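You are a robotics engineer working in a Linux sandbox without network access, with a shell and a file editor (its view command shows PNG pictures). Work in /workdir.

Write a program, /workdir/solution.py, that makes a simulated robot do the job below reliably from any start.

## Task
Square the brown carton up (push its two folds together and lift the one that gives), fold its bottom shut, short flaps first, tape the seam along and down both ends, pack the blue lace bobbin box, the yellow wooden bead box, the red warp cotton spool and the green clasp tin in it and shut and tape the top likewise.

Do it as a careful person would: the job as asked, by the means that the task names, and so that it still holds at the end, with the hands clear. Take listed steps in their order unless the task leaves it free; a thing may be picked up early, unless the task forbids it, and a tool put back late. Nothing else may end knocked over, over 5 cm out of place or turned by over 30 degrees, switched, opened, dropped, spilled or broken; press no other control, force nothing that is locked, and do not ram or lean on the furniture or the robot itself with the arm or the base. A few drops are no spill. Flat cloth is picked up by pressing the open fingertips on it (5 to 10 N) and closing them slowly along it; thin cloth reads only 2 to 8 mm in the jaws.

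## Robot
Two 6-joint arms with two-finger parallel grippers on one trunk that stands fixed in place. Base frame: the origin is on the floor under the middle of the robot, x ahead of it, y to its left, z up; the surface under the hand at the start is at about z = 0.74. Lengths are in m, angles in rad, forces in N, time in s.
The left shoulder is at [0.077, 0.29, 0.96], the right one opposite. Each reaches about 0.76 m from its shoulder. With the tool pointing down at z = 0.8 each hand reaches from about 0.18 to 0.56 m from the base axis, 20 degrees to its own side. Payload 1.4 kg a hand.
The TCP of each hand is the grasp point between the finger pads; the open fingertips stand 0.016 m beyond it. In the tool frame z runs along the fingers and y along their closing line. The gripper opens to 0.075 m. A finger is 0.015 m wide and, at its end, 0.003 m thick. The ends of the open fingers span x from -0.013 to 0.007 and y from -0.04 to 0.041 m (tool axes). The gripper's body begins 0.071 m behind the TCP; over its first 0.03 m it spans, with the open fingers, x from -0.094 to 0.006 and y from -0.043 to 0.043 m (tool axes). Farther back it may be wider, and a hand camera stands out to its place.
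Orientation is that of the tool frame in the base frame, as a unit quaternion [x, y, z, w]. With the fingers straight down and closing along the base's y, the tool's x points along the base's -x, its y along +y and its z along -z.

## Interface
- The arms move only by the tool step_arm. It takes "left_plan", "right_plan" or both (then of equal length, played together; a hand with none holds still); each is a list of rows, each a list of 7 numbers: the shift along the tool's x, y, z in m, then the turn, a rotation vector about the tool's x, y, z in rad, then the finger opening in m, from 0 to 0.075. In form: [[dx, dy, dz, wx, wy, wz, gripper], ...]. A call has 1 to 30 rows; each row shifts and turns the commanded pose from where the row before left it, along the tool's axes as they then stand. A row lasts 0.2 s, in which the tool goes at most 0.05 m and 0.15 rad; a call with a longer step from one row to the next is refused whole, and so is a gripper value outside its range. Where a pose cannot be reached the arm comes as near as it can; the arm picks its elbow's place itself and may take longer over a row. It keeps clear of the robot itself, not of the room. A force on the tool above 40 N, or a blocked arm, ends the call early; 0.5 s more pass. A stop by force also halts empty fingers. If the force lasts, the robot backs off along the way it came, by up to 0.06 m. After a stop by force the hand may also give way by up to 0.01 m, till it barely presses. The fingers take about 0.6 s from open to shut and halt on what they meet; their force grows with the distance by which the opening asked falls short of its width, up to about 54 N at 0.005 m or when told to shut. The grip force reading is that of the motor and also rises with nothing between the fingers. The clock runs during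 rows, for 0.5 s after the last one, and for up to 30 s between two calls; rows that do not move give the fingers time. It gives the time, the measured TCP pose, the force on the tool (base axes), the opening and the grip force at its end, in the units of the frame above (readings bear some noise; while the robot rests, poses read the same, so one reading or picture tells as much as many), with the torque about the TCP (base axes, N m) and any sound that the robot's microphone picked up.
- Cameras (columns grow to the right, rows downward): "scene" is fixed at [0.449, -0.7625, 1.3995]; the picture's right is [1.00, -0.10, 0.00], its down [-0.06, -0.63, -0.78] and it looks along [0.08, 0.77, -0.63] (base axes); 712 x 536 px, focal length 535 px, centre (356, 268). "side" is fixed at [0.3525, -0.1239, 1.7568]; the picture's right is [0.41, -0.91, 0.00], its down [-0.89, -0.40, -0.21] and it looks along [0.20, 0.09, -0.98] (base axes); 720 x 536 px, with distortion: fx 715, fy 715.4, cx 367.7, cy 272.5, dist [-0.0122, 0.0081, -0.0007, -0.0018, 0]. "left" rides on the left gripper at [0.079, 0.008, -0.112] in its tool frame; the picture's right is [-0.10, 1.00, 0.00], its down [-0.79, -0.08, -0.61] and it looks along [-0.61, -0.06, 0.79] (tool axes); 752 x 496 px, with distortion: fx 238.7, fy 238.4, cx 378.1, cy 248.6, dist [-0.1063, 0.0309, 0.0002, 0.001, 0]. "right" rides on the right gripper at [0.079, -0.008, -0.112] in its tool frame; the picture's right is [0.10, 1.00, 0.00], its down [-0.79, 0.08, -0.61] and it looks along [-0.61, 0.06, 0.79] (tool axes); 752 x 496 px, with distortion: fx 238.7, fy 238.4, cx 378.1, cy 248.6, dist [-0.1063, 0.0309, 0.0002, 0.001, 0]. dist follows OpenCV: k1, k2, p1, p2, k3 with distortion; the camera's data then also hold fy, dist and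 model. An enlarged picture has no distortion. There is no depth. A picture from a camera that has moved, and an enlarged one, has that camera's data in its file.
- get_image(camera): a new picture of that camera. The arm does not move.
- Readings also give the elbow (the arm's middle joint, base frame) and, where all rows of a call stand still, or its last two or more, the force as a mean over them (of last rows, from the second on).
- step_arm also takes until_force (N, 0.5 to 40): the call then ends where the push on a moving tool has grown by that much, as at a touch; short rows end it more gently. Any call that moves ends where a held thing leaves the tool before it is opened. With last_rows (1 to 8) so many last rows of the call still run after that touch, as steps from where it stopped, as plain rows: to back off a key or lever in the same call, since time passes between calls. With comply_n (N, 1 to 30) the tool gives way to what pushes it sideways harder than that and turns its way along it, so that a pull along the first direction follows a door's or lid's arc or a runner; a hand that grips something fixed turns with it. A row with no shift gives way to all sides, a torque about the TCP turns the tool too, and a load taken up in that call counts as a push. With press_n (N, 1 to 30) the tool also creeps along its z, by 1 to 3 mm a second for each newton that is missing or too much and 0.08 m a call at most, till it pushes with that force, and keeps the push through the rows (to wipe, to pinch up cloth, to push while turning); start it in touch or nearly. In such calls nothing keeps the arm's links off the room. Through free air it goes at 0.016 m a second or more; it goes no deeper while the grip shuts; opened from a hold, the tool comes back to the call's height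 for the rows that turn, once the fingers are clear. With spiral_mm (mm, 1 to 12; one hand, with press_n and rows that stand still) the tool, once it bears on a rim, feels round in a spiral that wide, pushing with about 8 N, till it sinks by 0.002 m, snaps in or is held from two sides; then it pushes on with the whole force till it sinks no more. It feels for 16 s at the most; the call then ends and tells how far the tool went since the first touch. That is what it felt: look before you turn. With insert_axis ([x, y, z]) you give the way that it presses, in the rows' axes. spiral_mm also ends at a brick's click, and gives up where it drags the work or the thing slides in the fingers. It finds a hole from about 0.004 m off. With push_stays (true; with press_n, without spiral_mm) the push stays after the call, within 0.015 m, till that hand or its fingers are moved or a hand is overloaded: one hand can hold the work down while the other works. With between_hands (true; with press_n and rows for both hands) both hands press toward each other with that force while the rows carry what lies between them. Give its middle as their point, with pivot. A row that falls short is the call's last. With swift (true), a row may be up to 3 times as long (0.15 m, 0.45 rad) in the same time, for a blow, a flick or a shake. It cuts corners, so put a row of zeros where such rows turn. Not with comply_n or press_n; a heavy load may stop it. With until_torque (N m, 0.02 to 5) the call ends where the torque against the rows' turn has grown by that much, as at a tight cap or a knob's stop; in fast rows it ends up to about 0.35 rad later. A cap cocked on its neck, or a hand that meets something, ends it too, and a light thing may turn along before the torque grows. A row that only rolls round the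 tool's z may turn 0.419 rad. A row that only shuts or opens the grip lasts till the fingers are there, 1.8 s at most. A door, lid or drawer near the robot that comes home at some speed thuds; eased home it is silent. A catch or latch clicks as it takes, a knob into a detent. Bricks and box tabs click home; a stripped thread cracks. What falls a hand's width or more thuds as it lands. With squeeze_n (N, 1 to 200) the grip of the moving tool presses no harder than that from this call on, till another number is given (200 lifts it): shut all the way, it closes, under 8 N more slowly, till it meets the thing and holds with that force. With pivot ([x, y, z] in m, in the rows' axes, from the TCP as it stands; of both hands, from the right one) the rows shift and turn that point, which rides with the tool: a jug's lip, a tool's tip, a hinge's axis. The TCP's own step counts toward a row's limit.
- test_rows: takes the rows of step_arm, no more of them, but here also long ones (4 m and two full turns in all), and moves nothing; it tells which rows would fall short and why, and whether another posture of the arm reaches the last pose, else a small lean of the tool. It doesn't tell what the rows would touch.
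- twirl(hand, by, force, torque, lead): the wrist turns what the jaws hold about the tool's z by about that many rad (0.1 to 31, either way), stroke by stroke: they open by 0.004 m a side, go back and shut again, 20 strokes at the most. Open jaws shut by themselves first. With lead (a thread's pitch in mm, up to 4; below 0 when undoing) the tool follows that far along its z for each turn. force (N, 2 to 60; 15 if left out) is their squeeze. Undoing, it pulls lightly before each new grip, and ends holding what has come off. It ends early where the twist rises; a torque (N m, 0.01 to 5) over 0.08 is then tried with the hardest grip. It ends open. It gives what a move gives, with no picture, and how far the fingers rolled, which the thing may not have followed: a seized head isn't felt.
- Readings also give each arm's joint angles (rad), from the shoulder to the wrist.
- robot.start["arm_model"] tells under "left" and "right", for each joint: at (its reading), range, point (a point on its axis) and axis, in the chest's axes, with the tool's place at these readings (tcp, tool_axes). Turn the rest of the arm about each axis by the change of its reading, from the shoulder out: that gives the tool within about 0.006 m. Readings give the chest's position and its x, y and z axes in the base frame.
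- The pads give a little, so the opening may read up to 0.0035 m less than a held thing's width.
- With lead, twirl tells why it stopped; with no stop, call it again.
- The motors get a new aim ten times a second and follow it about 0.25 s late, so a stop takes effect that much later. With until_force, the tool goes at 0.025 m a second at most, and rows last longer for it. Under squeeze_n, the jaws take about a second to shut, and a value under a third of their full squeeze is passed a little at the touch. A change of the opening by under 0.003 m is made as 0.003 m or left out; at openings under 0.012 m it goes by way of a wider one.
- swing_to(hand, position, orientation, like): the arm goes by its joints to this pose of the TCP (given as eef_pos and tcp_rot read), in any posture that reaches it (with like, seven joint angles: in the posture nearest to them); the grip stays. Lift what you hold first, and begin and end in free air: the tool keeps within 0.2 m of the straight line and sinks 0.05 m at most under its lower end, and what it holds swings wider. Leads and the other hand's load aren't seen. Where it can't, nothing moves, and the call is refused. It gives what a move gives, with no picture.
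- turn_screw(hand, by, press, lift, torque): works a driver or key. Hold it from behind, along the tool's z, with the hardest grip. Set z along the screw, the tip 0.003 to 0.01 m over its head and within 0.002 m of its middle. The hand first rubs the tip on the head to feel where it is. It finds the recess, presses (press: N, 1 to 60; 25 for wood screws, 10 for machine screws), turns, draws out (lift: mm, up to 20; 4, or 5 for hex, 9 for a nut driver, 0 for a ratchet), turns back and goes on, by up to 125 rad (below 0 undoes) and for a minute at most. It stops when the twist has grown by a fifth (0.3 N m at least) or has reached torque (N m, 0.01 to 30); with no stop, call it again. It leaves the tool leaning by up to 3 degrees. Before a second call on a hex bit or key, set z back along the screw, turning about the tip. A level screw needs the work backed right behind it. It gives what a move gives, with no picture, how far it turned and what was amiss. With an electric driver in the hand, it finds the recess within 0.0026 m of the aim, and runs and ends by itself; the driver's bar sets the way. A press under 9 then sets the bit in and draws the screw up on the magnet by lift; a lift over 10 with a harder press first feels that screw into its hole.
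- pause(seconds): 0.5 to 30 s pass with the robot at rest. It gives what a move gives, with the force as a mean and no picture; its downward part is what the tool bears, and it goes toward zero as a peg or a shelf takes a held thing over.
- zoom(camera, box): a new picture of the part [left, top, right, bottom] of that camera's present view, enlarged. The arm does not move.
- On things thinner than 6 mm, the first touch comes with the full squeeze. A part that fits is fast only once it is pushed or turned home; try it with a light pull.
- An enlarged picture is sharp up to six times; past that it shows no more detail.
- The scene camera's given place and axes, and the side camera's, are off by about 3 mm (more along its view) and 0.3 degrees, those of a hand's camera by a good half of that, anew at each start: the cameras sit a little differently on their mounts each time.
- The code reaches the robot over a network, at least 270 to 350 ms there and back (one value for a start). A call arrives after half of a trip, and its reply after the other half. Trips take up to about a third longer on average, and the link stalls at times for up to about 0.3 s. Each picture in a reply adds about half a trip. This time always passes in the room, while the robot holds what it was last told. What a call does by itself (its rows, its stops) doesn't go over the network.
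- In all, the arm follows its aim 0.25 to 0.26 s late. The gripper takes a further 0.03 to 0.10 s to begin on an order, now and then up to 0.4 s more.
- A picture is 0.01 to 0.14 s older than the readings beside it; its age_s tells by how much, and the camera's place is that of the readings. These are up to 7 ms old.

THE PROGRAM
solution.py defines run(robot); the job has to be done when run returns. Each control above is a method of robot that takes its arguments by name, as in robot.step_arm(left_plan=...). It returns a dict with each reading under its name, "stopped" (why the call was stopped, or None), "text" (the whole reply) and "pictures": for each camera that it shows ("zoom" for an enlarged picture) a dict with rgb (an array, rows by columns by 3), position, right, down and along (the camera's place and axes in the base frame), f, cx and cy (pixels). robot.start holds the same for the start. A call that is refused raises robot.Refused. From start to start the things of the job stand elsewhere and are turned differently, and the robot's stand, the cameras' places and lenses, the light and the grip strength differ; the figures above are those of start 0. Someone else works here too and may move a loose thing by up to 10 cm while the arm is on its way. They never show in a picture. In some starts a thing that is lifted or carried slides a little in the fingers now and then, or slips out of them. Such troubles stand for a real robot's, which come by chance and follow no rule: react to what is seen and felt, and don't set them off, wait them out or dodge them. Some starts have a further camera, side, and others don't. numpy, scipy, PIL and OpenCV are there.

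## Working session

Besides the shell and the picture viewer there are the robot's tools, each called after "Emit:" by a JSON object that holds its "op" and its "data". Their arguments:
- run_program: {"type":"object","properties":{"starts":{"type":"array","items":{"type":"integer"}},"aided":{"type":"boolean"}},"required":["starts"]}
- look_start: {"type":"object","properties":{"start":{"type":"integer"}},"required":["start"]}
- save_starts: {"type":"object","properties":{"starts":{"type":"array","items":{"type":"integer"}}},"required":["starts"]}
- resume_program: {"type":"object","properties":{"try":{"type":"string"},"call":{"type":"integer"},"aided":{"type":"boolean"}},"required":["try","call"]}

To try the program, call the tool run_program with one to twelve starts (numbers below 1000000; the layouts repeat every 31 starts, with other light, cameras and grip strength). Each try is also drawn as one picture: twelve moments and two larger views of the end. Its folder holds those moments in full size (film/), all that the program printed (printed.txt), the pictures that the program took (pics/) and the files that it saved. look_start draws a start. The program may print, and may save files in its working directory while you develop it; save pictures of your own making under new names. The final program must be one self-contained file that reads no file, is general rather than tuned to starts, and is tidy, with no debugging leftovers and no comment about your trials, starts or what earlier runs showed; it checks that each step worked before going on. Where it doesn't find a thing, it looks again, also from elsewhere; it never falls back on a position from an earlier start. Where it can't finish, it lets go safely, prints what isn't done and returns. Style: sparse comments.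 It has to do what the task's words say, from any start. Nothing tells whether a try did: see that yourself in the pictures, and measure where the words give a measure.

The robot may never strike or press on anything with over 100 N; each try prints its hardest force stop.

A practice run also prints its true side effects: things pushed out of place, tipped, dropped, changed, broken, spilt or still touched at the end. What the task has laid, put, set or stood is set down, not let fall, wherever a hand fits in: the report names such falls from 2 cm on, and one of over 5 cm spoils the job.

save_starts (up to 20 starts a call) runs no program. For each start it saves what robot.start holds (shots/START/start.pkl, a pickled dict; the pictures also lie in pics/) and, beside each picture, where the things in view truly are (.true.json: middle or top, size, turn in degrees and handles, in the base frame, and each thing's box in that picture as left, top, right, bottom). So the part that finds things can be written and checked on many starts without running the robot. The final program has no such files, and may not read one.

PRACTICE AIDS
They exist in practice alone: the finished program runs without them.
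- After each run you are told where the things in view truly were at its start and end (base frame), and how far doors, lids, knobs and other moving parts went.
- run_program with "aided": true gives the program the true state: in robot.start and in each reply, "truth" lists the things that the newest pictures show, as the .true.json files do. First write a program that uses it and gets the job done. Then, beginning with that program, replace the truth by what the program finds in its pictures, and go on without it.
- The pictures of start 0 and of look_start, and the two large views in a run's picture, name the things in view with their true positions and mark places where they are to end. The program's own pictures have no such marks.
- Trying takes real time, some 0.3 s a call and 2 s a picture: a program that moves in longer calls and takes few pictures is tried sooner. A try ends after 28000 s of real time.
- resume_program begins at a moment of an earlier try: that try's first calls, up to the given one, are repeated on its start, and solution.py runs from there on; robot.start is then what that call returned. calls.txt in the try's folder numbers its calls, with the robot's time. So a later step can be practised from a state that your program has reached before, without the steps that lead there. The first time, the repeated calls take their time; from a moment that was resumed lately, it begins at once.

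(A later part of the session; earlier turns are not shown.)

```bash
cd /workdir/runs; for d in 075_*; do echo "== $d"; grep -E "felt|taped|SETBACK|STEP (5|14)" $d/log.txt | cut -c1-110 | tr '\n' ';' | sed 's/   */ /g; s/==== //g'; echo; done
```

```text
== 075_start31
STEP 5 tape the bottom t 247.4; felt 1 -0.0; felt 2 -0.0134; taped [0.3995 0.4528 0.2419];!!SETBACK pack the yellow wooden bead box has moved;!!SETBACK pack an arm was stopped: stopped in row 4 (right hand): the force on the tool passed its limit at 40;!!SETBACK shut a long flap stays up;STEP 14 tape the top t 1113.9; felt 1 0.0005; felt 2 -0.0104; taped [0.3939 0.4551 0.231 ];
== 075_start33
STEP 5 tape the bottom t 250.4; felt 1 0.0016; felt 2 -0.0146; taped [0.4121 0.4786 0.2962];!!SETBACK shut a long flap stays up;STEP 14 tape the top t 977.9; felt 1 0.0006; felt 2 -0.009; taped [0.4113 0.3928 0.132 ];
== 075_start36
!!SETBACK shut a short flap stays up;STEP 5 tape the bottom t 323.0; felt 1 0.0006; felt 2 -0.0158; taped [0.3855 0.4598 0.251 ];STEP 14 tape the top t 965.4; felt 1 0.0007; felt 2 -0.0103; taped [0.3479 0.385 0.1983];
== 075_start38
STEP 5 tape the bottom t 313.4; felt 1 0.0014; felt 2 -0.0145; taped [-0.0055 -1. 0.2947];!!SETBACK seal the tape does not cover the seam and both ends;!!SETBACK seal the gun slipped from the fingers;!!SETBACK seal the gun is nowhere to be seen;!!SETBACK seal the gun is nowhere to be seen;!!SETBACK seal the gun is nowhere to be seen;!!SETBACK seal the gun is nowhere to be seen;!!SETBACK seal the gun is nowhere to be seen;!!SETBACK seal the gun is nowhere to be seen;
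== 075_start42
STEP 5 tape the bottom t 294.7; felt 1 0.0012; felt 2 -0.0156; taped [ 0.0067 -1. 0.3434];!!SETBACK seal the tape does not cover the seam and both ends;!!SETBACK seal the gun slipped from the fingers;!!SETBACK seal the gun has moved;!!SETBACK seal the gun has moved;!!SETBACK seal the tape gun has slid in the fingers;!!SETBACK seal the gun is nowhere to be seen;!!SETBACK seal the gun is nowhere to be seen;!!SETBACK seal the gun is nowhere to be seen;
== 075_start44
!!SETBACK shut a short flap stays up;STEP 5 tape the bottom t 277.2; felt 1 0.0006; felt 2 -0.0163; taped [-0.1069 -0.3276 0.341 ];!!SETBACK seal the tape does not cover the seam and both ends; felt 1 0.0015; felt 2 -0.0162; taped [-0.1815 -1. 0.2918];!!SETBACK seal the tape does not cover the seam and both ends;!!SETBACK seal the gun slipped from the fingers;!!SETBACK seal the gun is nowhere to be seen;!!SETBACK seal the gun is nowhere to be seen;!!SETBACK seal the gun is nowhere to be seen;!!SETBACK seal the gun is nowhere to be seen;!!SETBACK seal the gun is nowhere to be seen;
== 075_start48
STEP 5 tape the bottom t 358.8; felt 1 -0.0; felt 2 -0.014; taped [0.3847 0.4517 0.1952];!!SETBACK pack the yellow wooden bead box has moved;STEP 14 tape the top t 1062.0; felt 1 -0.0036; felt 2 -0.0092; taped [0.3767 0.3678 0.0683];!!SETBACK seal the tape does not cover the seam and both ends; felt 1 -0.0034; felt 2 -0.0107; taped [0.3833 0.3795 0.1017];
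== 075_start50
STEP 5 tape the bottom t 396.0;!!SETBACK seal the tape gun has slid in the fingers;!!SETBACK seal the gun has moved;!!SETBACK seal the tape gun has slid in the fingers; felt 1 0.0023; felt 2 -0.0162; taped [0.3932 0.4644 0.2786];STEP 14 tape the top t 1210.6; felt 1 -0.0005; felt 2 -0.0118; taped [0.3871 0.3981 0.2105];
== 075_start53
STEP 5 tape the bottom t 225.4;!!SETBACK seal the tape gun has slid in the fingers; felt 1 0.0016; felt 2 -0.015; taped [0.3895 0.4788 0.2664];!!SETBACK pack the yellow wooden bead box slipped from the fingers;STEP 14 tape the top t 986.2; felt 1 0.0028; felt 2 -0.0033; taped [0.3729 0.422 0.1979];
== 075_start55
STEP 5 tape the bottom t 252.7;!!SETBACK seal the tape gun has slid in the fingers;!!SETBACK seal the tape gun has slid in the fingers;!!SETBACK seal the gun has moved;!!SETBACK seal the gun slipped from the fingers; felt 1 0.0004; felt 2 -0.0141; taped [0.3878 0.4407 0.2075];!!SETBACK pack the yellow wooden bead box slipped from the fingers;STEP 14 tape the top t 1173.9; felt 1 0.0013; felt 2 -0.007; taped [0.3844 0.3269 0.154 ];
== 075_start59
STEP 5 tape the bottom t 231.2; felt 1 -0.0006; felt 2 -0.013; taped [0.3696 0.4216 0.2006];!!SETBACK pack the green clasp tin slipped from the fingers;STEP 14 tape the top t 929.0; felt 1 0.0007; felt 2 -0.0069; taped [0.3438 0.3782 0.1598];
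== 075_start72
!!SETBACK put_aside the yellow wooden bead box slipped from the fingers;STEP 5 tape the bottom t 306.9; felt 1 -0.0011; felt 2 -0.0163; taped [-0.011 -1. 0.3344];!!SETBACK seal the tape does not cover the seam and both ends; felt 1 -0.0013; felt 2 -0.0155; taped [0.3958 0.4231 0.2543];!!SETBACK pack the yellow wooden bead box slipped from the fingers;!!SETBACK pack the carton has moved;STEP 14 tape the top t 1252.2; felt 1 0.0005; felt 2 -0.0145; taped [-0.001 0.3065 0.1244];!!SETBACK seal the tape does not cover the seam and both ends; felt 1 -0.0009; felt 2 -0.0074; taped [0.3915 0.3537 0.2115];
```

```bash
cd /workdir; cat dev/strokes.py; cat dev/sounds.py; sed -n 120,191p src/dev.py
```

```text
import sys,re,glob
for tag in sys.argv[1:]:
    for d in sorted(glob.glob(f'/workdir/runs/{tag}*')):
        L=open(d+'/log.txt').read().split('\n'); rs=[i for i,l in enumerate(L) if l.startswith('   roller')]
        for k in range(0,len(rs)-2,3):
            a,b,c=rs[k:k+3]
            f=lambda l: re.search(r'e\[[^|]*',l)[0][2:]+' F'+re.search(r'F\[([^\]]*)',l)[1]
            r=lambda l: ' '.join(re.search(r'\[([^\]]*)\]',l)[1].replace('.','').split())+' L'+' '.join(l.split(']')[1].split()[1::2])
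            t=next(l for l in L[c:] if l.startswith('   taped') or 'SETBACK' in l)
            print(d[-2:],'|',f(L[a-1]),'R',r(L[a]),'|',f(L[b-1]),'R',r(L[b]),'| left',f(L[b+3]),'|',f(L[c-1]),'R',r(L[c]),'|',t.strip()[6:14])
import sys,re,glob
for tag in sys.argv[1:]:
    for d in sorted(glob.glob(f'/workdir/runs/{tag}*')):
        L=open(d+'/log.txt').read().split('\n'); out=[]; cur=None; seats=[]
        for l in L:
            if l.startswith('   seat'): seats.append(l.split()[1]); 
            if l.startswith('   seat') and cur is None: cur=[]
            if cur is not None:
                m=re.search(r"heard: ([^']*)",l)
                if m: cur.append(''.join(w[0] for w in m[1].split(', ')))
                if l.startswith('   roller'): cur.append('|')
                if l.startswith('   taped') or 'SETBACK' in l:
                    print(d[-11:],seats,' '.join(cur),l.strip()[:70]); cur=None; seats=[]
def dumps(x):
    import io
    class P(pickle.Pickler):
        def persistent_id(self, o):
            if isinstance(o, type) and globals().get(o.__name__) is o:
                return o.__name__
    f = io.BytesIO(); P(f, protocol=2).dump(x)
    return f.getvalue()


def loads(b):
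    import io
    class U(pickle.Unpickler):
        def persistent_load(self, name):
            return globals()[name]
    return U(io.BytesIO(b)).load()


def mark(arms, name, **saved):
    if not REC or REC[-1][0] != arms.robot.n:
        arms.move(right=arms.cmd['right'])
    arms.fault = dict(FAULT)
    data = (arms.robot.n, {k: v for k, v in arms.__dict__.items() if k not in ('robot', 'state')}, CAMS, arms.robot.truth, saved)
    open(f'ck_{name}.txt', 'w').write(base64.b64encode(zlib.compress(dumps(data))).decode())
    pickle.dump(REC, open('rec.pkl', 'wb'))
    log(f'== MARK {name} call {arms.robot.n}')



_view = Robot.view
VIEWS = []


def view(self, camera, pic):
    v = _view(self, camera, pic)
    VIEWS.append((self.robot.n, camera, {k: x for k, x in self.state.items() if k not in ('pictures', 'truth', 'arm_model')},
                  {k: x for k, x in pic.items() if k != 'rgb'}, v.pose.p, v.pose.R, v.balls, dict(self.robot.now)))
    pickle.dump(VIEWS, open('views.pkl', 'wb'))
    return v


Robot.view = view

FAKE = False


def where(A, cam=None, **k):
    G = A.carton.pose.inv() * A.read('right') * WORK_GRIP.inv()
    msg = f"   roller {np.round(G.p * 1000)} lean {np.degrees(np.arctan2(-G.R[1, 0], -G.R[2, 0])):.0f} side {np.degrees(np.arcsin(G.R[0, 0])):.0f} yaw {np.degrees(np.arcsin(G.R[1, 2])):.0f}"
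    if cam:
        th = show(A, cam, **k)
        if 'red tape gun' in th:
            c = A.carton.pose.inv()(th['red tape gun']['centre'])
            msg += f" true-est centre {np.round((c - G((-0.1415, 0.0505, 0))) * 1000)}"
    log(msg)


def true_box(A):
    t = A.robot.now
    g = lambda n: vec(*t[n]['centre']) if n in t else None
    l, r, f, b = g('brown carton left wall'), g('brown carton right wall'), g('brown carton'), g('brown carton back wall')
    c = (l + r) / 2 if l is not None and r is not None else (f + b) / 2 if b is not None and f is not None else None
    if c is None or f is None:
        return log('   BOX ?', l, r, f, b)
    x = unit(c - f)
    log('   BOX', c, 'roll', round(np.degrees(np.arctan2(-x[2], np.hypot(x[0], x[1])))), 'left', l, 'right', r)


def true_of(A, name):
    t = A.robot.now.get({'gun': 'red tape gun'}.get(name, name))
    return t and (t['centre'], t.get('yaw'), t.get('tilt'))
WATCH = False
```

```bash
cd /workdir; python3 dev/strokes.py 073 | cut -c1-220; echo; python3 dev/strokes.py 075 | cut -c1-220; diff dev/src_073/i_tape.py src/i_tape.py 2>/dev/null | head -80; ls dev
```

```text
16 | 27 -28 -2 F0 -5 -4 R 1 -112 -58 L-1 0 -0 | 7 -1 12 F4 -0 5 R 3 -29 17 L12 1 -0 | left -3 -15 27 F2 1 15 | -6 13 -5 F-4 4 -1 R 1 114 -56 L58 0 0 | [0.4019 
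16 | 31 -22 -2 F4 -3 -5 R 5 -112 -57 L-1 1 -1 | 8 0 10 F4 -0 4 R 3 -27 16 L11 0 -0 | left 3 -14 24 F-0 0 11 | -7 12 -6 F-4 2 -2 R 4 116 -59 L57 1 -1 | [0.4088 
25 | 28 -24 -4 F6 -6 -2 R 5 -109 -59 L-1 1 -0 | 10 -1 12 F2 -1 6 R 5 -30 17 L11 1 -0 | left -2 -13 28 F1 2 15 | -5 16 -6 F-2 3 -2 R 4 115 -58 L57 0 0 | [0.4216 
25 | 29 -23 -3 F5 -3 -3 R 4 -108 -58 L-1 0 -1 | 7 -0 7 F4 -2 4 R -1 -25 13 L10 -0 -0 | left -1 -12 25 F1 2 13 | -7 15 -7 F-4 2 -2 R 3 116 -60 L57 1 -0 | [0.402  
26 | 28 -26 -4 F4 -6 -4 R 3 -113 -60 L-0 1 -0 | 10 0 14 F4 -1 6 R 8 -33 20 L13 1 -0 | left -2 -15 28 F2 2 16 | -7 15 -6 F-3 2 -2 R 1 117 -59 L57 0 1 | [0.3633 
26 | 26 -25 -2 F2 -4 -5 R 4 -111 -59 L-1 1 -0 | 9 0 12 F4 -0 6 R 5 -30 17 L12 1 -0 | left -1 -12 24 F-0 1 14 | -6 17 -8 F-4 3 -2 R 5 120 -63 L56 1 0 | [0.3569 
27 | 27 -26 -4 F7 -5 -3 R 4 -111 -59 L-1 1 0 | 9 -0 14 F1 -2 6 R 7 -31 19 L12 1 -0 | left -3 -15 28 F1 0 14 | -6 14 -7 F-5 2 -1 R 2 116 -59 L57 0 0 | [0.4351 
27 | 29 -23 -2 F8 -5 -4 R 5 -110 -57 L-1 1 -0 | 7 0 10 F3 -0 4 R 2 -26 15 L11 0 -0 | left 1 -15 24 F2 2 12 | -9 15 -8 F-5 3 -1 R 6 119 -60 L57 1 -0 | [0.4341 
28 | 26 -28 -4 F3 -5 -4 R 2 -111 -60 L-1 1 -0 | 9 -2 12 F3 -1 5 R 6 -33 17 L12 1 -0 | left -3 -14 27 F-5 3 13 | -6 14 -7 F-3 2 -2 R 2 114 -58 L58 1 -0 | [0.0347 
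28 | 28 -24 -1 F1 -4 -6 R 7 -112 -57 L-0 1 -1 | 5 0 8 F3 -1 4 R 1 -24 13 L11 0 -0 | left -2 -15 27 F-0 1 12 | -7 12 -6 F-3 2 -2 R -3 111 -56 L58 -0 1 | [0.0178 
28 | 28 -25 -3 F6 -5 -3 R 6 -115 -59 L0 1 -1 | 8 -1 11 F4 -1 3 R 4 -27 16 L11 1 -0 | left -3 -14 27 F-2 3 13 | -4 13 -6 F-4 2 -1 R 0 110 -55 L58 -0 1 | [0.4193 
28 | 28 -25 -3 F3 -5 -4 R 7 -114 -59 L0 1 -0 | 8 -0 11 F3 -1 6 R 5 -29 17 L12 1 -0 | left -2 -14 27 F-4 3 12 | -6 13 -7 F-3 2 -1 R -1 112 -57 L58 -0 0 | [0.4227 
28 | 25 -25 -1 F3 -4 -2 R 4 -108 -57 L-1 1 -1 | 5 -0 7 F3 -1 4 R 0 -23 12 L11 0 -0 | left -0 -13 23 F-3 3 11 | -7 15 -6 F-5 4 -2 R 3 117 -60 L57 1 0 | [0.3994 
29 | 28 -25 -3 F4 -5 -5 R 5 -111 -59 L-1 1 -0 | 10 -2 13 F3 -2 7 R 7 -34 18 L12 1 -1 | left -3 -14 26 F1 0 15 | -6 14 -6 F-4 4 -2 R 4 116 -60 L57 1 0 | [0.4093 
29 | 24 -25 -4 F5 -6 -3 R 1 -107 -61 L-1 0 -1 | 8 -1 9 F1 -2 4 R 4 -29 14 L12 1 -0 | left -1 -14 23 F3 1 12 | -6 18 -6 F-4 3 -1 R 5 120 -61 L56 1 -0 | [0.3882 
30 | 24 -25 -5 F7 -6 -4 R 3 -108 -60 L-1 1 -0 | 6 -1 10 F3 -1 4 R 3 -28 16 L12 1 -0 | left -3 -15 29 F-3 4 16 | -7 16 -6 F-3 3 -1 R 4 117 -59 L57 1 0 | [0.4051 
30 | 27 -22 -2 F8 -6 -4 R 7 -108 -58 L-1 1 -0 | 6 1 7 F0 -1 1 R 3 -24 13 L11 1 -0 | left 2 -15 27 F1 2 14 | -8 19 -6 F-5 3 -1 R 9 120 -60 L57 1 -0 | [0.4111 
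35 | 30 -23 -4 F9 -4 -3 R 4 -108 -58 L-2 1 -0 | 11 0 13 F4 -0 6 R 7 -32 18 L12 1 -0 | left -1 -15 28 F1 1 16 | -7 14 -5 F-4 3 -2 R 5 116 -56 L57 1 0 | [0.4292 
35 | 28 -23 -2 F8 -4 -4 R 6 -109 -58 L-1 1 -1 | 7 1 11 F5 0 3 R 5 -25 15 L11 1 -0 | left -2 -15 23 F-3 4 14 | -8 15 -5 F-5 3 -0 R 5 119 -59 L57 1 -0 | [0.4201 
37 | 25 -25 -4 F8 -5 -4 R 3 -109 -59 L-1 1 -0 | 6 -1 12 F3 -1 6 R 3 -28 17 L12 1 -1 | left -4 -15 27 F-0 2 14 | -6 15 -5 F-1 1 -2 R 3 116 -58 L57 1 0 | [0.4151 
37 | 26 -23 -1 F5 -5 -4 R 6 -108 -58 L-1 1 -1 | 8 1 10 F3 -0 3 R 5 -26 15 L11 1 -0 | left -2 -15 23 F0 1 14 | -6 19 -8 F-5 3 -1 R 7 120 -61 L57 1 -0 | [0.3982 
41 | 28 -24 -5 F9 -6 -3 R 5 -110 -60 L-1 1 -0 | 5 1 9 F2 -0 5 R 2 -23 15 L11 0 -0 | left -2 -16 28 F0 2 15 | -6 13 -5 F-5 1 -2 R 1 114 -57 L57 0 0 | [0.414 0
41 | 29 -23 -2 F3 -4 -6 R 6 -110 -58 L-1 1 -1 | 7 -2 5 F4 -1 3 R -2 -24 11 L10 -0 -0 | left 1 -15 24 F-3 3 14 | -9 12 -7 F-3 2 -2 R -2 115 -59 L58 -0 0 | [0.0082 
41 | 29 -21 -2 F8 -4 -4 R 7 -111 -58 L-0 1 -1 | 4 0 5 F2 -1 3 R -2 -20 11 L10 -0 0 | left 1 -14 24 F-1 4 15 | -6 7 -7 F-4 2 -1 R -8 106 -55 L59 -1 1 | [-0.0002
41 | 29 -24 -2 F6 -5 -4 R 6 -115 -58 L0 1 -1 | 3 1 6 F3 -0 4 R -3 -18 11 L10 -1 -0 | left 1 -13 24 F-3 3 13 | -6 10 -5 F-5 2 -0 R -4 109 -55 L58 -1 1 | [0.008  
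41 | 29 -26 -2 F9 -5 -3 R 4 -114 -59 L-0 1 -0 | 4 1 5 F3 -0 3 R -1 -20 11 L10 -0 -0 | left 2 -14 24 F0 2 14 | -7 11 -7 F-5 3 -6 R -4 111 -56 L59 -1 1 | [0.0144 
41 | 30 -25 -1 F7 -4 -4 R 7 -115 -58 L0 2 -1 | 4 -1 6 F3 -1 3 R -3 -20 12 L10 -0 0 | left 1 -14 24 F0 1 12 | -7 10 -8 F-3 1 -1 R -5 110 -57 L59 -1 1 | [0.0039 
41 | 30 -24 -1 F6 -5 -5 R 7 -115 -57 L0 1 -1 | 4 -1 6 F3 -1 3 R -2 -21 12 L10 -0 -0 | left 1 -14 24 F0 4 15 | -7 10 -7 F-3 -0 -1 R -5 110 -56 L59 -1 1 | [0.0124 
41 | 30 -24 -0 F3 -4 -5 R 8 -116 -57 L1 1 -1 | 2 -0 5 F3 -0 2 R -4 -17 11 L10 -0 -0 | left 1 -15 25 F-3 4 14 | -7 8 -7 F-1 1 -1 R -6 108 -55 L59 -1 1 | [0.0118 
41 | 26 -24 -1 F2 -4 -5 R 5 -110 -58 L-0 1 -0 | 7 2 11 F4 -0 5 R 5 -25 16 L11 1 -0 | left -2 -15 23 F-4 4 12 | -8 17 -8 F-3 4 -7 R 2 119 -62 L57 0 0 | [0.4097 
54 | 26 -24 -2 F4 -5 -4 R 6 -108 -57 L-1 1 -0 | 10 1 13 F2 -1 4 R 8 -33 18 L13 1 -0 | left -1 -15 28 F-0 1 15 | -7 18 -6 F-2 2 -1 R 5 119 -59 L57 1 0 | [0.3968 
54 | 29 -22 -2 F6 -6 -5 R 9 -108 -58 L-1 2 -0 | 8 1 9 F2 -0 4 R 4 -26 15 L11 1 -0 | left 2 -15 24 F-3 3 14 | -7 18 -6 F-5 3 -2 R 7 120 -61 L56 1 -0 | [0.3914 

31 | 26 -26 -1 F4 -4 -5 R 3 -110 -56 L-1 1 -0 | 20 -10 25 F2 -1 9 R 4 -61 18 L17 1 1 | left -2 -15 29 F-2 2 14 | -7 17 -5 F-4 3 -1 R 1 114 -64 L58 0 0 | [0.3995 
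31 | 26 -25 -2 F7 -4 -3 R 4 -109 -59 L-1 1 -0 | 17 -1 23 F3 -2 7 R 10 -42 15 L14 2 -0 | left -2 -14 25 F0 0 13 | -6 20 -5 F-5 3 -1 R 6 117 -66 L57 1 0 | [0.3939 
33 | 26 -24 -2 F5 -5 -4 R 5 -108 -57 L-1 1 -0 | 22 -13 23 F2 -1 7 R 1 -66 16 L18 0 2 | left -2 -15 26 F2 2 15 | -8 16 -4 F-4 3 -1 R 0 114 -62 L58 0 0 | [0.4121 
33 | 29 -23 -2 F9 -5 -4 R 7 -109 -58 L-1 1 -0 | 17 -1 21 F2 -1 7 R 8 -42 13 L14 2 -0 | left 2 -14 23 F-2 2 13 | -7 18 -6 F-5 2 -1 R 4 115 -66 L57 0 1 | [0.4113 
36 | 25 -26 -3 F3 -4 -5 R 4 -109 -59 L-1 1 -0 | 26 -24 20 F4 -5 6 R -10 -89 15 L22 -2 3 | left -3 -14 27 F-1 3 15 | -7 17 -4 F-4 4 -1 R 0 113 -61 L58 0 1 | [0.3855 
36 | 27 -23 -3 F6 -5 -4 R 6 -109 -59 L-1 1 -1 | 15 -2 20 F3 -1 7 R 8 -44 13 L15 2 -1 | left -0 -15 23 F1 3 14 | -9 17 -7 F-4 3 -2 R 3 116 -67 L57 1 -0 | [0.3479 
38 | 25 -26 -4 F7 -6 -4 R 3 -109 -60 L-1 1 -0 | 27 -26 16 F6 -6 4 R -16 -94 13 L22 -3 4 | left -1 -6 12 F1 -3 6 | -3 2 -5 F-1 -1 -1 R -20 90 -48 L64 -4 3 | [-0.0055
42 | 26 -25 -3 F7 -6 -4 R 2 -109 -58 L-1 1 -1 | 28 -23 20 F5 -5 5 R -9 -91 16 L22 -2 3 | left -1 -5 11 F-5 3 6 | -2 3 -7 F-0 -0 -2 R -17 90 -51 L63 -3 3 | [ 0.0067
44 | 25 -26 -3 F4 -5 -3 R 3 -109 -59 L-1 1 -0 | 27 -29 11 F8 -7 -1 R -20 -95 7 L22 -4 3 | left -2 -10 16 F-4 2 7 | -3 3 -6 F-1 0 -2 R -19 89 -49 L64 -3 3 | [-0.1069
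44 | 25 -25 -3 F6 -5 -2 R 3 -108 -59 L-1 1 -0 | 28 -30 10 F9 -7 -2 R -22 -95 6 L22 -5 5 | left -5 -10 18 F-0 -0 9 | -3 2 -4 F0 -1 -3 R -20 89 -46 L64 -4 3 | [-0.1815
48 | 27 -24 -2 F7 -6 -3 R 6 -110 -58 L-0 1 -0 | 19 -5 26 F3 -1 7 R 11 -52 18 L16 2 0 | left -3 -13 26 F-3 2 13 | -9 18 -7 F-4 4 -1 R 2 115 -65 L58 0 0 | [0.3847 
48 | 31 -23 -2 F6 -5 -3 R 8 -114 -58 L-0 1 -0 | 18 0 22 F4 -1 8 R 12 -48 15 L14 2 -1 | left 1 -14 22 F0 2 12 | -8 18 -6 F-4 2 -2 R 5 112 -66 L57 1 -0 | [0.3767 
48 | 28 -24 -1 F6 -4 -4 R 6 -113 -58 L-0 1 -0 | 16 0 22 F4 -1 7 R 10 -45 14 L14 2 -1 | left 0 -12 22 F-1 2 11 | -9 20 -7 F-4 4 -1 R 5 115 -69 L57 1 -0 | [0.3833 
50 | 24 -26 -3 F7 -6 -3 R 3 -108 -58 L-1 1 -0 | 26 -20 23 F3 -4 7 R -2 -85 18 L22 -1 2 | left -4 -14 28 F1 2 15 | -7 18 -6 F-3 4 -2 R 1 117 -65 L57 0 0 | [0.3932 
50 | 30 -23 -3 F6 -5 -3 R 6 -111 -59 L-1 1 -1 | 20 -3 23 F1 -1 8 R 10 -53 16 L16 2 -0 | left 0 -15 24 F-2 2 13 | -10 18 -6 F-4 4 -1 R 4 118 -68 L57 1 -1 | [0.3871 
53 | 25 -25 -3 F5 -5 -2 R 3 -108 -59 L-1 0 -0 | 21 -8 23 F2 -0 7 R 6 -59 15 L17 1 1 | left -3 -15 28 F-3 5 14 | -6 17 -4 F-3 4 -2 R 2 115 -63 L58 0 0 | [0.3895 
53 | 27 -23 -2 F2 -4 -4 R 6 -107 -58 L-1 1 -1 | 13 1 16 F3 -1 5 R 5 -29 12 L12 1 -0 | left -0 -13 24 F-3 3 12 | -6 21 -6 F-4 3 -1 R 6 120 -61 L57 1 0 | [0.3729 
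55 | 26 -25 -3 F7 -6 -3 R 3 -110 -59 L-1 1 -0 | 19 -4 23 F2 -0 8 R 9 -50 15 L15 1 1 | left -2 -15 27 F-3 2 14 | -7 17 -6 F-4 3 -1 R 0 113 -64 L58 -0 1 | [0.3878 
55 | 27 -23 -1 F4 -5 -4 R 5 -109 -57 L-1 1 -1 | 15 -1 20 F3 -1 6 R 8 -37 13 L13 1 -0 | left -2 -14 23 F-1 3 12 | -8 18 -4 F-4 1 -4 R 3 116 -63 L57 1 -0 | [0.3844 
59 | 29 -24 -2 F6 -5 -3 R 4 -111 -57 L-1 1 -0 | 21 -5 24 F3 -1 8 R 9 -57 17 L16 1 1 | left -3 -15 28 F1 3 15 | -7 17 -6 F-4 2 -1 R 3 114 -65 L57 0 0 | [0.3696 
59 | 30 -22 -3 F2 -3 -4 R 7 -109 -58 L-1 1 -0 | 17 1 19 F2 -1 7 R 10 -40 13 L14 1 -0 | left -0 -15 24 F-1 2 14 | -7 20 -7 F-4 3 -2 R 6 118 -68 L57 1 0 | [0.3438 
72 | 29 -26 -5 F4 -4 -4 R 4 -111 -60 L-1 1 -0 | 30 -23 19 F4 -4 5 R -8 -94 15 L22 -2 3 | left -0 -10 16 F0 -1 10 | -1 -0 -7 F-1 -1 -2 R -20 85 -50 L64 -3 3 | [-0.011 
72 | 25 -27 -3 F2 -5 -5 R 2 -111 -59 L-1 1 0 | 21 -6 26 F2 -1 9 R 11 -58 18 L16 2 1 | left -4 -15 28 F-2 2 15 | -8 18 -8 F-4 4 -1 R 0 114 -67 L57 0 0 | [0.3958 
72 | 27 -24 -4 F2 -3 -5 R 3 -110 -60 L-1 1 -0 | 20 -3 22 F2 -1 7 R 11 -51 15 L16 2 0 | left -0 -15 26 F-1 2 13 | -10 17 -10 F-4 2 -1 R 0 116 -70 L57 0 -0 | [-0.001 
72 | 26 -24 -1 F8 -5 -3 R 5 -111 -58 L-0 1 -0 | 16 0 23 F1 -2 5 R 11 -40 15 L14 2 -0 | left -2 -13 24 F1 2 14 | -8 20 -7 F-5 3 -1 R 2 118 -67 L57 0 0 | [0.3915 
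49c49,52
<     if abs(wrap(whereabouts(A, 'gun').yaw - GUN_READY.yaw)) > rad(12):
---
>     """Moves the gun if it lies in the way, or so that the hand cannot take it for taping."""
>     grip = whereabouts(A, 'gun') * GUN_MIDDLE * WORK_GRIP
>     points = outline_points('gun', A.things['gun'])
>     if margin('right', [grip, grip.back(0.075)]) < rad(12) or any(clear_of_box(points, *box) < 0.01 for box in taken):
55a59
>     A.home = A.home or A.things['gun']
92,93c96,103
<     box = A.carton.pose
<     at = lambda *a, **k: taper(box, *a, **k)
---
>     def felt(axis, expected):
>         """The gun's track, shifted by how far from the expected place its roller bears."""
>         roller = track.inv()((A.read('right') * WORK_GRIP.inv()).p)
>         log('   felt', axis, round(roller[axis] - expected, 4))
>         return track.shifted(np.clip(roller[axis] - expected, -0.008, 0.008) * track.R[:, axis])
> 
>     box = track = A.carton.pose
>     at = lambda *a, **k: taper(track, *a, **k)
103a114
>     track = felt(1, -0.11)
106,107c117,120
<            + [at(-0.103 - 0.012 * np.cos(a), 0.003 + 0.011 * np.sin(a), 5, (6 - 5 * np.sin(a), -7 * np.sin(a))) for a in rad([0, 30, 60, 90])]
<            + [at(-0.02, 0.013, 10, (0.5, -8))], step=0.008)
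---
>            + [at(-0.103 - 0.012 * np.cos(a), 0.003 + 0.011 * np.sin(a), 5, (6 - 5 * np.sin(a), -9 * np.sin(a))) for a in rad([0, 30, 60, 90])]
>            + [at(-0.075, 0.013, 7, (0.5, -10))], step=0.008)
>     track = felt(2, 0.016)
>     A.move(right=at(-0.02, 0.013, 10, (0.5, -10)), step=0.008)
112c125
<     A.move(right=[at(0.04, 0.013, 15, (0.5, -7)), at(0.09, 0.013, 20, (0.5, -6)), at(0.108, 0.013, 25, (0, -2)), at(0.13, 0.008, 35),
---
>     A.move(right=[at(0.04, 0.013, 15, (0.5, -9.5)), at(0.09, 0.013, 20, (0.5, -8)), at(0.108, 0.013, 25, (0, -2)), at(0.13, 0.008, 35),
114c127
<     A.move(right=[at(0.113, -0.015, 58), at(0.113, -0.015, 58, (-3, 0)), at(0.113, -0.06, 58, (-3, -0.5))], step=0.008)
---
>     A.move(right=[at(0.113, -0.015, 58), at(0.113, -0.015, 58, (-4, 0)), at(0.113, -0.06, 58, (-4, -0.5))], step=0.008)
base.py
bot0.py
build.sh
cal
camx.py
cmd.py
ed.py
exp1.py
exp2.py
exp3.py
kin.py
lib.py
mont.py
motion.py
resume.py
search1.py
sounds.py
src_060
src_070
src_071
src_072
src_073
src_075
stiff.py
strokes.py
t_19.py
t_all.py
t_board.py
t_packed.py
t_park.py
t_taped.py
```

```bash
cd /workdir/runs/075_start72; n=$(grep -n "STEP 14" log.txt | cut -d: -f1); tail -n +$n log.txt | grep -v "^   carton\|TRUE" | sed -n 12,62p | cut -c1-170; ls pics | tail -60 | tr '\n' ' '
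```

```text
#682 t1271 r [405 -606 762] e[2 -0 1|-0 -0 0] F[-1 0 3] o21.8 
#683 t1272 r [404 -605 760] e[1 0 -1|-0 -0 0] F[0 -0 1] o49.9 
#684 t1274 r [403 -605 833] e[-0 1 -4|0 -0 0] F[-0 0 -2] o49.9 
   spot gun [ 0.43   -0.53    1.0123] [ 0.4313 -0.5328  1.0167] 0.5 65 ([0.436, -0.53, 0.769], 57.0, 0)
#686 t1280 r [404 -610 829] e[-0 0 -1|-0 0 0] F[1 -2 1] o49.9 
   spot gun [ 0.4313 -0.5328  1.0167] [ 0.4308 -0.5346  1.0181] 0.64 111 ([0.436, -0.53, 0.769], 57.0, 0)
#688 t1282 r [413 -597 794] e[0 1 -0|-0 0 0] F[-3 4 2] o49.9 
#689 t1284 r [418 -587 763] e[-2 -1 1|-0 0 0] F[-4 4 3] o49.7 
#690 t1286 r [419 -587 763] e[-1 -1 1|0 0 0] F[-2 4 2] o21.8 
#692 t1288 r [418 -593 901] e[-3 -8 -11|-2 1 1] F[-1 0 -6] o21.8 
   seat 0.968 17699.0
#694 t1291 l [352 -105 938] e[0 2 1|0 0 -0] F[-4 5 -1] o60.0 
#699 t1295 l [351 -106 905] e[-0 1 3|-0 0 -0] F[-0 0 1] o60.0 
#700 t1298 l [348 -103 860] e[16 -19 24|-5 -4 1] F[-4 5 20] o59.5 
#701 t1305 r [558 -305 1000] e[-8 -1 -7|-0 3 -1] F[-1 0 -2] o21.8 
   seat 0.966 17663.0
#703 t1310 l [349 -103 861] e[9 -12 20|-4 -2 0] F[-4 6 20] o59.5 ['heard: rip']
#703 t1310 r [536 -246 975] e[27 -24 -4|-10 -10 -2] F[2 -3 -5] o21.8 
   roller [   3. -110.  -60.] lean -1 side 1 yaw -0
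   felt 1 0.0005
#704 t1314 r [537 -244 1017] e[28 -24 -6|-10 -10 -3] F[5 -3 -6] o21.8 ['heard: rip, snap, rip']
#705 t1317 l [348 -103 860] e[18 -23 27|-6 -5 1] F[-2 4 21] o59.5 ['heard: rip, rip']
#705 t1317 r [498 -225 1039] e[15 -15 -1|-5 -5 -1] F[8 -3 -2] o21.8 
   felt 2 -0.0145
#706 t1320 r [450 -172 1052] e[20 -3 22|-1 -9 0] F[2 -1 7] o21.8 ['heard: rip, rip']
   roller [ 11. -51.  15.] lean 16 side 2 yaw 0
#707 t1322 l [348 -104 886] e[-0 -0 -1|-0 0 -0] F[-0 -0 -3] o60.0 
#708 t1325 l [419 -84 886] e[1 -0 1|-0 -1 0] F[-6 3 1] o0.0 
#709 t1328 l [417 -82 855] e[-0 -15 26|-6 0 -2] F[-1 2 13] o0.0 
#710 t1334 r [249 -18 1007] e[-6 -2 -13|-1 3 1] F[0 0 -2] o21.8 ['heard: snap, rip']
#711 t1337 r [211 13 950] e[-2 1 -10|0 2 1] F[1 -2 -1] o21.8 
#712 t1340 r [221 6 905] e[-10 17 -10|7 5 4] F[-4 2 -1] o21.8 ['heard: rip']
   roller [  0. 116. -70.] lean 57 side 0 yaw -0
#713 t1343 r [255 -18 944] e[-10 13 -9|5 4 3] F[-6 2 -4] o21.8 
#714 t1344 r [269 -27 958] e[-11 14 -6|5 4 3] F[-6 5 -2] o21.8 
#715 t1346 r [281 -34 968] e[-12 15 -5|5 4 3] F[-7 3 -2] o21.8 
#716 t1347 r [294 -40 977] e[-13 18 -3|6 4 4] F[-9 4 1] o21.8 
#717 t1352 l [418 -44 934] e[2 -1 -1|0 0 0] F[1 -1 -2] o0.0 
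#717 t1352 r [296 -55 1087] e[-6 -6 -17|-2 2 0] F[-1 -1 -8] o21.8 
#718 t1355 l [353 290 972] e[2 0 1|-0 -0 0] F[3 -0 1] o0.0 
#719 t1362 r [416 -593 874] e[-4 -8 -8|-3 1 1] F[-4 6 -4] o21.8 ['heard: snap']
#720 t1363 r [418 -593 795] e[-3 -8 -7|-3 1 1] F[0 1 -3] o21.8 
#721 t1364 r [421 -590 780] e[0 -5 -2|-1 -0 1] F[0 0 0] o21.8 
#722 t1366 r [423 -586 773] e[3 -1 2|0 -1 0] F[-3 2 1] o21.8 
#723 t1367 r [423 -584 767] e[3 2 6|1 -1 -0] F[-4 2 3] o21.8 
#724 t1369 r [421 -585 761] e[1 0 0|0 -1 -0] F[2 -3 0] o49.9 
#725 t1371 r [404 -612 827] e[1 0 -3|0 -0 -0] F[-0 1 -1] o49.9 
#726 t1376 l [352 44 976] e[-0 1 1|-0 0 1] F[-0 0 1] o74.9 
#726 t1376 r [276 -240 984] e[-1 -0 -2|0 0 -0] F[1 0 2] o74.9 
#731 t1382 r [497 -374 912] e[-0 -2 -1|-0 -0 -0] F[-5 4 -1] o74.9 
   taped [-0.001   0.3065  0.1244]
778_left.json 778_left.png 779_right.json 779_right.png 780_scene.json 780_scene.png 781_side.json 781_side.png 783_left.json 783_left.png 784_right.json 784_right.png 785_scene.json 785_scene.png 786_side.json 786_side.png 792_left.json 792_left.png 793_right.json 793_right.png 794_scene.json 794_scene.png 795_side.json 795_side.png 797_right.json 797_right.png 807_right.json 807_right.png 809_right.json 809_right.png 813_right.json 813_right.png 815_right.json 815_right.png 817_left.json 817_left.png 818_right.json 818_right.png 819_scene.json 819_scene.png 820_side.json 820_side.png 824_right.json 824_right.png 848_left.json 848_left.png 849_right.json 849_right.png 850_scene.json 850_scene.png 851_side.json 851_side.png 853_right.json 853_right.png 854_zoom.json 854_zoom.png 857_right.json 857_right.png 867_right.json 867_right.png 
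```

```bash
cd /workdir/runs; ls 075_start72/pics | grep -E "^7[0-4].*png" | tr '\n' ' '; python3 - <<'E'
from PIL import Image
import glob
fs=['075_start72/pics/728_right.png','075_start72/pics/727_left.png','075_start72/pics/732_right.png','075_start72/pics/730_side.png']
import os
fs=[f for f in fs if os.path.exists(f)]
W=Image.new('RGB',(1504,1032))
for i,f in enumerate(fs): W.paste(Image.open(f),((i%2)*752,(i//2)*496))
W.save('/tmp/m.png')
E
```

```text
701_left.png 702_right.png 703_scene.png 704_side.png 707_left.png 708_right.png 709_scene.png 710_side.png 712_right.png 722_right.png 724_right.png 728_right.png 730_right.png 732_left.png 733_right.png 734_scene.png 735_side.png 739_right.png 
```

View /tmp/m.png

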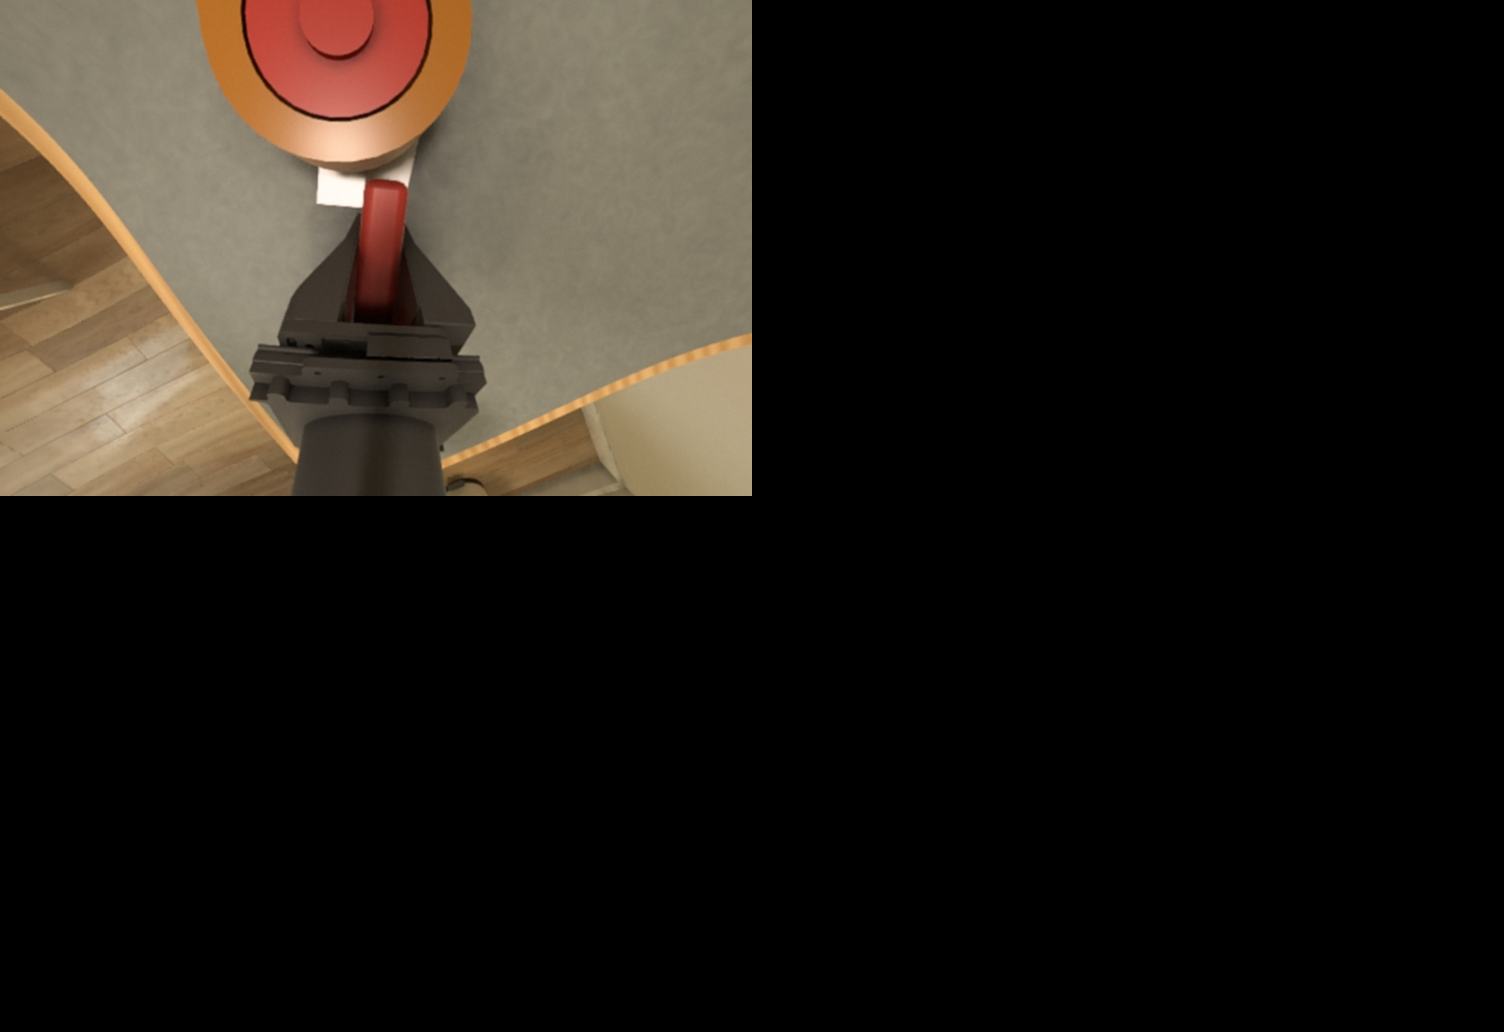

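```bash
cd /workdir/runs; cat > /workdir/dev/m4.py <<'E'
import sys
from PIL import Image
d=sys.argv[1]; fs=sys.argv[2:]
n=len(fs); cols=2; rows=(n+1)//2
W=Image.new('RGB',(600*cols,410*rows))
for i,f in enumerate(fs):
    im=Image.open(f'/workdir/runs/{d}/pics/{f}.png'); im.thumbnail((600,410)); W.paste(im,((i%2)*600,(i//2)*410))
W.save('/tmp/m.png')
E
ls 075_start72/pics | grep -E "^7[4-9].*png" | tr '\n' ' '; grep -n "" 075_start72/calls.txt | sed -n 725,745p | cut -c1-90
```

```text
765_left.png 766_right.png 767_scene.png 768_side.png 770_right.png 778_left.png 779_right.png 780_scene.png 781_side.png 783_left.png 784_right.png 785_scene.png 786_side.png 792_left.png 793_right.png 794_scene.png 795_side.png 797_right.png 725:725 1370.7 s step_arm
726:726 1375.8 s step_arm
727:727 1376.2 s get_image
728:728 1376.8 s get_image
729:729 1377.3 s get_image
730:730 1377.8 s get_image
731:731 1381.7 s step_arm
732:732 1382.1 s get_image
733:733 1383.4 s step_arm
734:734 1385.1 s step_arm
735:735 1386.2 s swing_to
736:736 1387.2 s step_arm
737:737 1389.0 s step_arm
738:738 1390.1 s swing_to
739:739 1393.1 s step_arm
740:740 1393.4 s get_image
741:741 1394.0 s get_image
742:742 1394.6 s get_image
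743:743 1395.2 s get_image
744:744 1403.0 s step_arm
745:745 1403.3 s get_image
```

```bash
cd /workdir/runs; python3 ../dev/m4.py 075_start72 765_left 766_right 768_side 770_right
```

```text
(no output)
```

View /tmp/m.png

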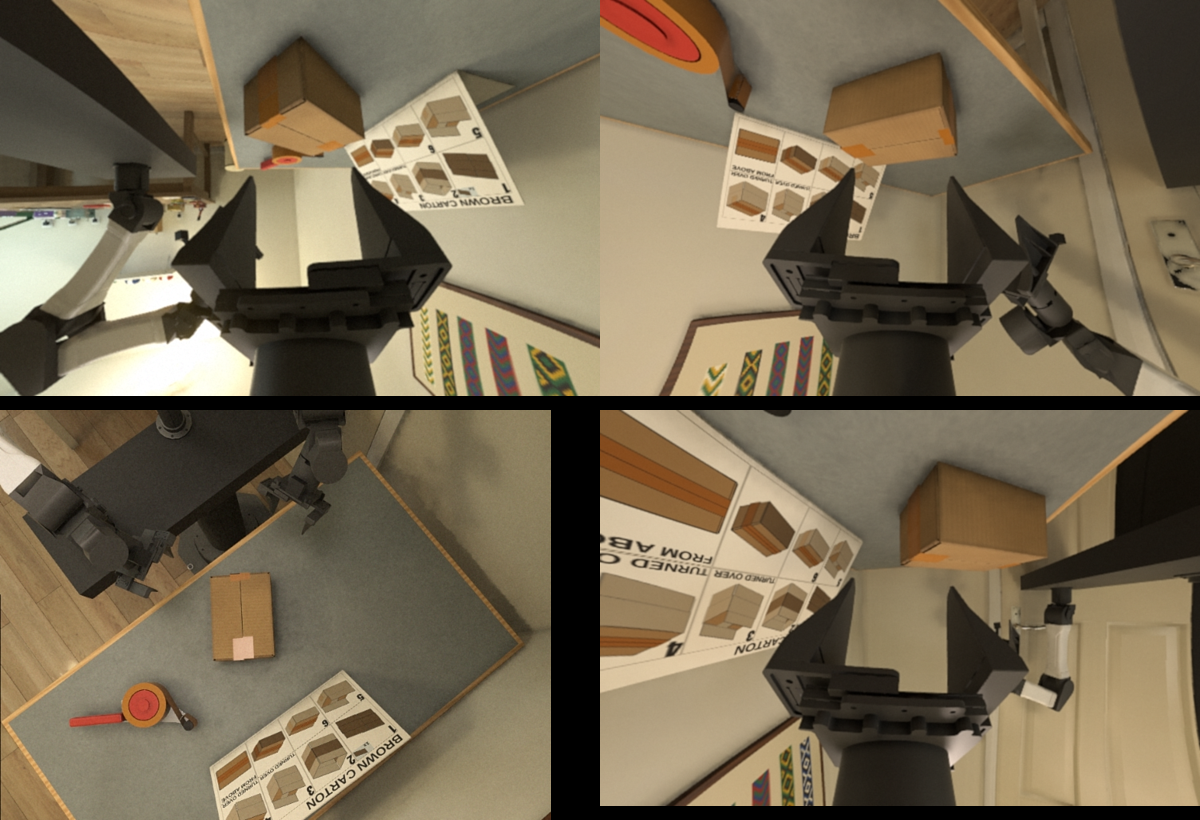

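```bash
cd /workdir; python3 dev/sounds.py 072 073 075 | sed 's/\[\x27[^]]*\]//' | cut -c1-100
```

```text
072_start10  | r rrr | rrrr rr | s taped [0.379  0.4683 0.2118]
072_start10  r | rsr rr | r rrr rrsr | s taped [0.3807 0.4313 0.1718]
072_start16  | r r | s | !!SETBACK seal the carton is not seen clearly
072_start17  | r rrrr | rrr r | s taped [0.399  0.4587 0.2075]
072_start18  | r rrr | rrr r | s taped [0.403  0.4579 0.2203]
072_start18  r | sr rrr | rrr rsr | rs taped [0.3986 0.4039 0.2411]
072_start20  | rr | s | taped [0.0169 0.0023 0.0087]
072_start20  | r rrr | rrr r | s taped [0.4128 0.4637 0.2289]
072_start20  r | sr rrr | rrr rsr | s taped [0.4022 0.4726 0.2348]
072_start21  | r rr | rrrr r | s taped [0.3956 0.4654 0.2576]
072_start21  r | srr rrr | rrr rrsr | s taped [0.3923 0.4627 0.2372]
072_start22  | r rr | rrr r | s taped [0.3943 0.4776 0.214 ]
072_start22  r | srr rrr | rrr rrsr | s taped [0.3563 0.4204 0.162 ]
072_start23  | r rr | rrr r | s taped [0.3843 0.4811 0.28  ]
072_start23  r | rsr rr | r rrr rrsr | s taped [0.3933 0.4348 0.1972]
072_start24  | r rr | rrr rr | s taped [0.3466 0.4897 0.2935]
072_start24  r | srr rrrr | rrr rsr | s taped [0.327  0.4379 0.2424]
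/072_start5  | r rr | rrrr r | s taped [0.3815 0.4119 0.191 ]
/072_start5  r | srr rrr | rrr rsr | s taped [0.3695 0.4276 0.213 ]
/072_start9  | r rr | rrrr rr | s taped [0.4083 0.4752 0.3299]
/072_start9  r | rsr rr | rrr rsr | s taped [0.4058 0.4105 0.2806]
073_start16  | r rrr | rrr r | s taped [0.4019 0.4541 0.2758]
073_start16  r | sr rr | rrr rsr | s taped [0.4088 0.3737 0.248 ]
073_start25  | r rrr | rrr r | s taped [0.4216 0.4456 0.2392]
073_start25  r | srr rrr | rrr rrsr | s taped [0.402  0.3944 0.1828]
073_start26  | r rr | rrrr r | s taped [0.3633 0.5133 0.3374]
073_start26  r | rsr rr | r rrr rsr | s taped [0.3569 0.4826 0.3167]
073_start27  | r rr | rrrr r | s taped [0.4351 0.4887 0.2919]
073_start27  r | sr rrr | rrr rsr | s taped [0.4341 0.4105 0.2769]
073_start28  | rr | s | taped [0.0347 0.0051 0.0356]
073_start28  | rr rrr | rsr | s taped [0.0178 0.0075 0.24  ]
073_start28   !!SETBACK seal the tape gun has slid in the fingers
073_start28  | r rrr | rrr | s taped [0.4193 0.0065 0.2553]
073_start28   !!SETBACK seal the tape gun has slid in the fingers
073_start28  | r rrr | rrr rr | s taped [0.4227 0.493  0.218 ]
073_start28   !!SETBACK seal the tape gun has slid in the fingers
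073_start28  r | srr rrr | rrr rsr | s taped [0.3994 0.4745 0.2011]
073_start29  | r rrr | rrrr r | s taped [0.4093 0.4661 0.2471]
073_start29  r | rsr rr | rrrr rsr | s taped [0.3882 0.4229 0.2429]
073_start30  | r rr | rrrr r | s taped [0.4051 0.4727 0.3054]
073_start30  r | sr rrr | rrr rrsr | s taped [0.4111 0.3706 0.234 ]
073_start35  | rr rr | rrr r | s taped [0.4292 0.4877 0.2536]
073_start35  r | rsr rrr | rrrr rrsr | rrs taped [0.4201 0.4964 0.2755]
073_start37  | r rr | r rrr r | s taped [0.4151 0.4563 0.2428]
073_start37  r | sr rrr | rrr rsr | r s taped [0.3982 0.4101 0.1933]
073_start41  | r rr | rrr r | s taped [0.414 0.458 0.258]
073_start41  r | srr rr | s r | srs taped [0.0082 0.36   0.2088]
073_start41  r | srr r | s | taped [-0.0002  0.364   0.186 ]
073_start41  r | srr r | s | taped [0.008  0.4146 0.2161]
073_start41  r | srr r | srs | taped [0.0144 0.4126 0.1961]
073_start41  r | srr r | s | rs taped [0.0039 0.406  0.192 ]
073_start41  r | srr r | s | r s taped [0.0124 0.3761 0.1919]
073_start41  r | srr r | s | taped [0.0118 0.3747 0.1788]
073_start41  rr | sr rrr | rrr rrsr | r s taped [0.4097 0.4435 0.2404]
073_start54  | r rrr | rrr rr | s taped [0.3968 0.4833 0.2427]
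073_start54  r | rsr rrr | rrr rrsr | rs taped [0.3914 0.3715 0.128 ]
075_start31  | r r r | rrrr r | s taped [0.3995 0.4528 0.2419]
075_start31  r | rsr r r | rrr rrsr | s taped [0.3939 0.4551 0.231 ]
075_start33  | r r r | rrrr r | s taped [0.4121 0.4786 0.2962]
075_start33  r | rsr r r | rrr rsr | s taped [0.4113 0.3928 0.132 ]
075_start36  | r r | r rrr r | s taped [0.3855 0.4598 0.251 ]
075_start36  r | rsr r r | rrr rsr | s taped [0.3479 0.385  0.1983]
075_start38  | r r | s | taped [-0.0055 -1.      0.2947]
075_start38   !!SETBACK seal the gun slipped from the fingers
075_start42  | r r | s | taped [ 0.0067 -1.      0.3434]
075_start42   !!SETBACK seal the tape gun has slid in the fingers
075_start44  | r r | s | taped [-0.1069 -0.3276  0.341 ]
075_start44  | r | s | taped [-0.1815 -1.      0.2918]
075_start44  t !!SETBACK seal the gun slipped from the fingers
075_start48  | r r r | rrrr r | s taped [0.3847 0.4517 0.1952]
075_start48  r | rsr r r | rrr rsr | s taped [0.3767 0.3678 0.0683]
075_start48  r | rsr r r | rrrr rrsr | s taped [0.3833 0.3795 0.1017]
075_start50   !!SETBACK seal the tape gun has slid in the fingers
075_start50   !!SETBACK seal the tape gun has slid in the fingers
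075_start50  | r r | r rrrr r | s taped [0.3932 0.4644 0.2786]
075_start50  r | rsr r r | rrrr rsr | s taped [0.3871 0.3981 0.2105]
075_start53   !!SETBACK seal the tape gun has slid in the fingers
075_start53  | r r r | rrrr r | s taped [0.3895 0.4788 0.2664]
075_start53  r | srr rr r | rrr rsr | rs taped [0.3729 0.422  0.1979]
075_start55   !!SETBACK seal the tape gun has slid in the fingers
075_start55   !!SETBACK seal the tape gun has slid in the fingers
075_start55  | r r r | rrrr r | s taped [0.3878 0.4407 0.2075]
075_start55  r | srr r r | rrr rsr | s taped [0.3844 0.3269 0.154 ]
075_start59  | r r r | rrrr r | s taped [0.3696 0.4216 0.2006]
075_start59  r | srr r r | rrrr rsr | s taped [0.3438 0.3782 0.1598]
075_start72  | r r | s | taped [-0.011  -1.      0.3344]
075_start72  | r r r | rrrr r | s taped [0.3958 0.4231 0.2543]
075_start72  r | rsr rr rr | sr r | s taped [-0.001   0.3065  0.1244]
075_start72  r | rsr r r | rrr rsr | s taped [0.3915 0.3537 0.2115]
```

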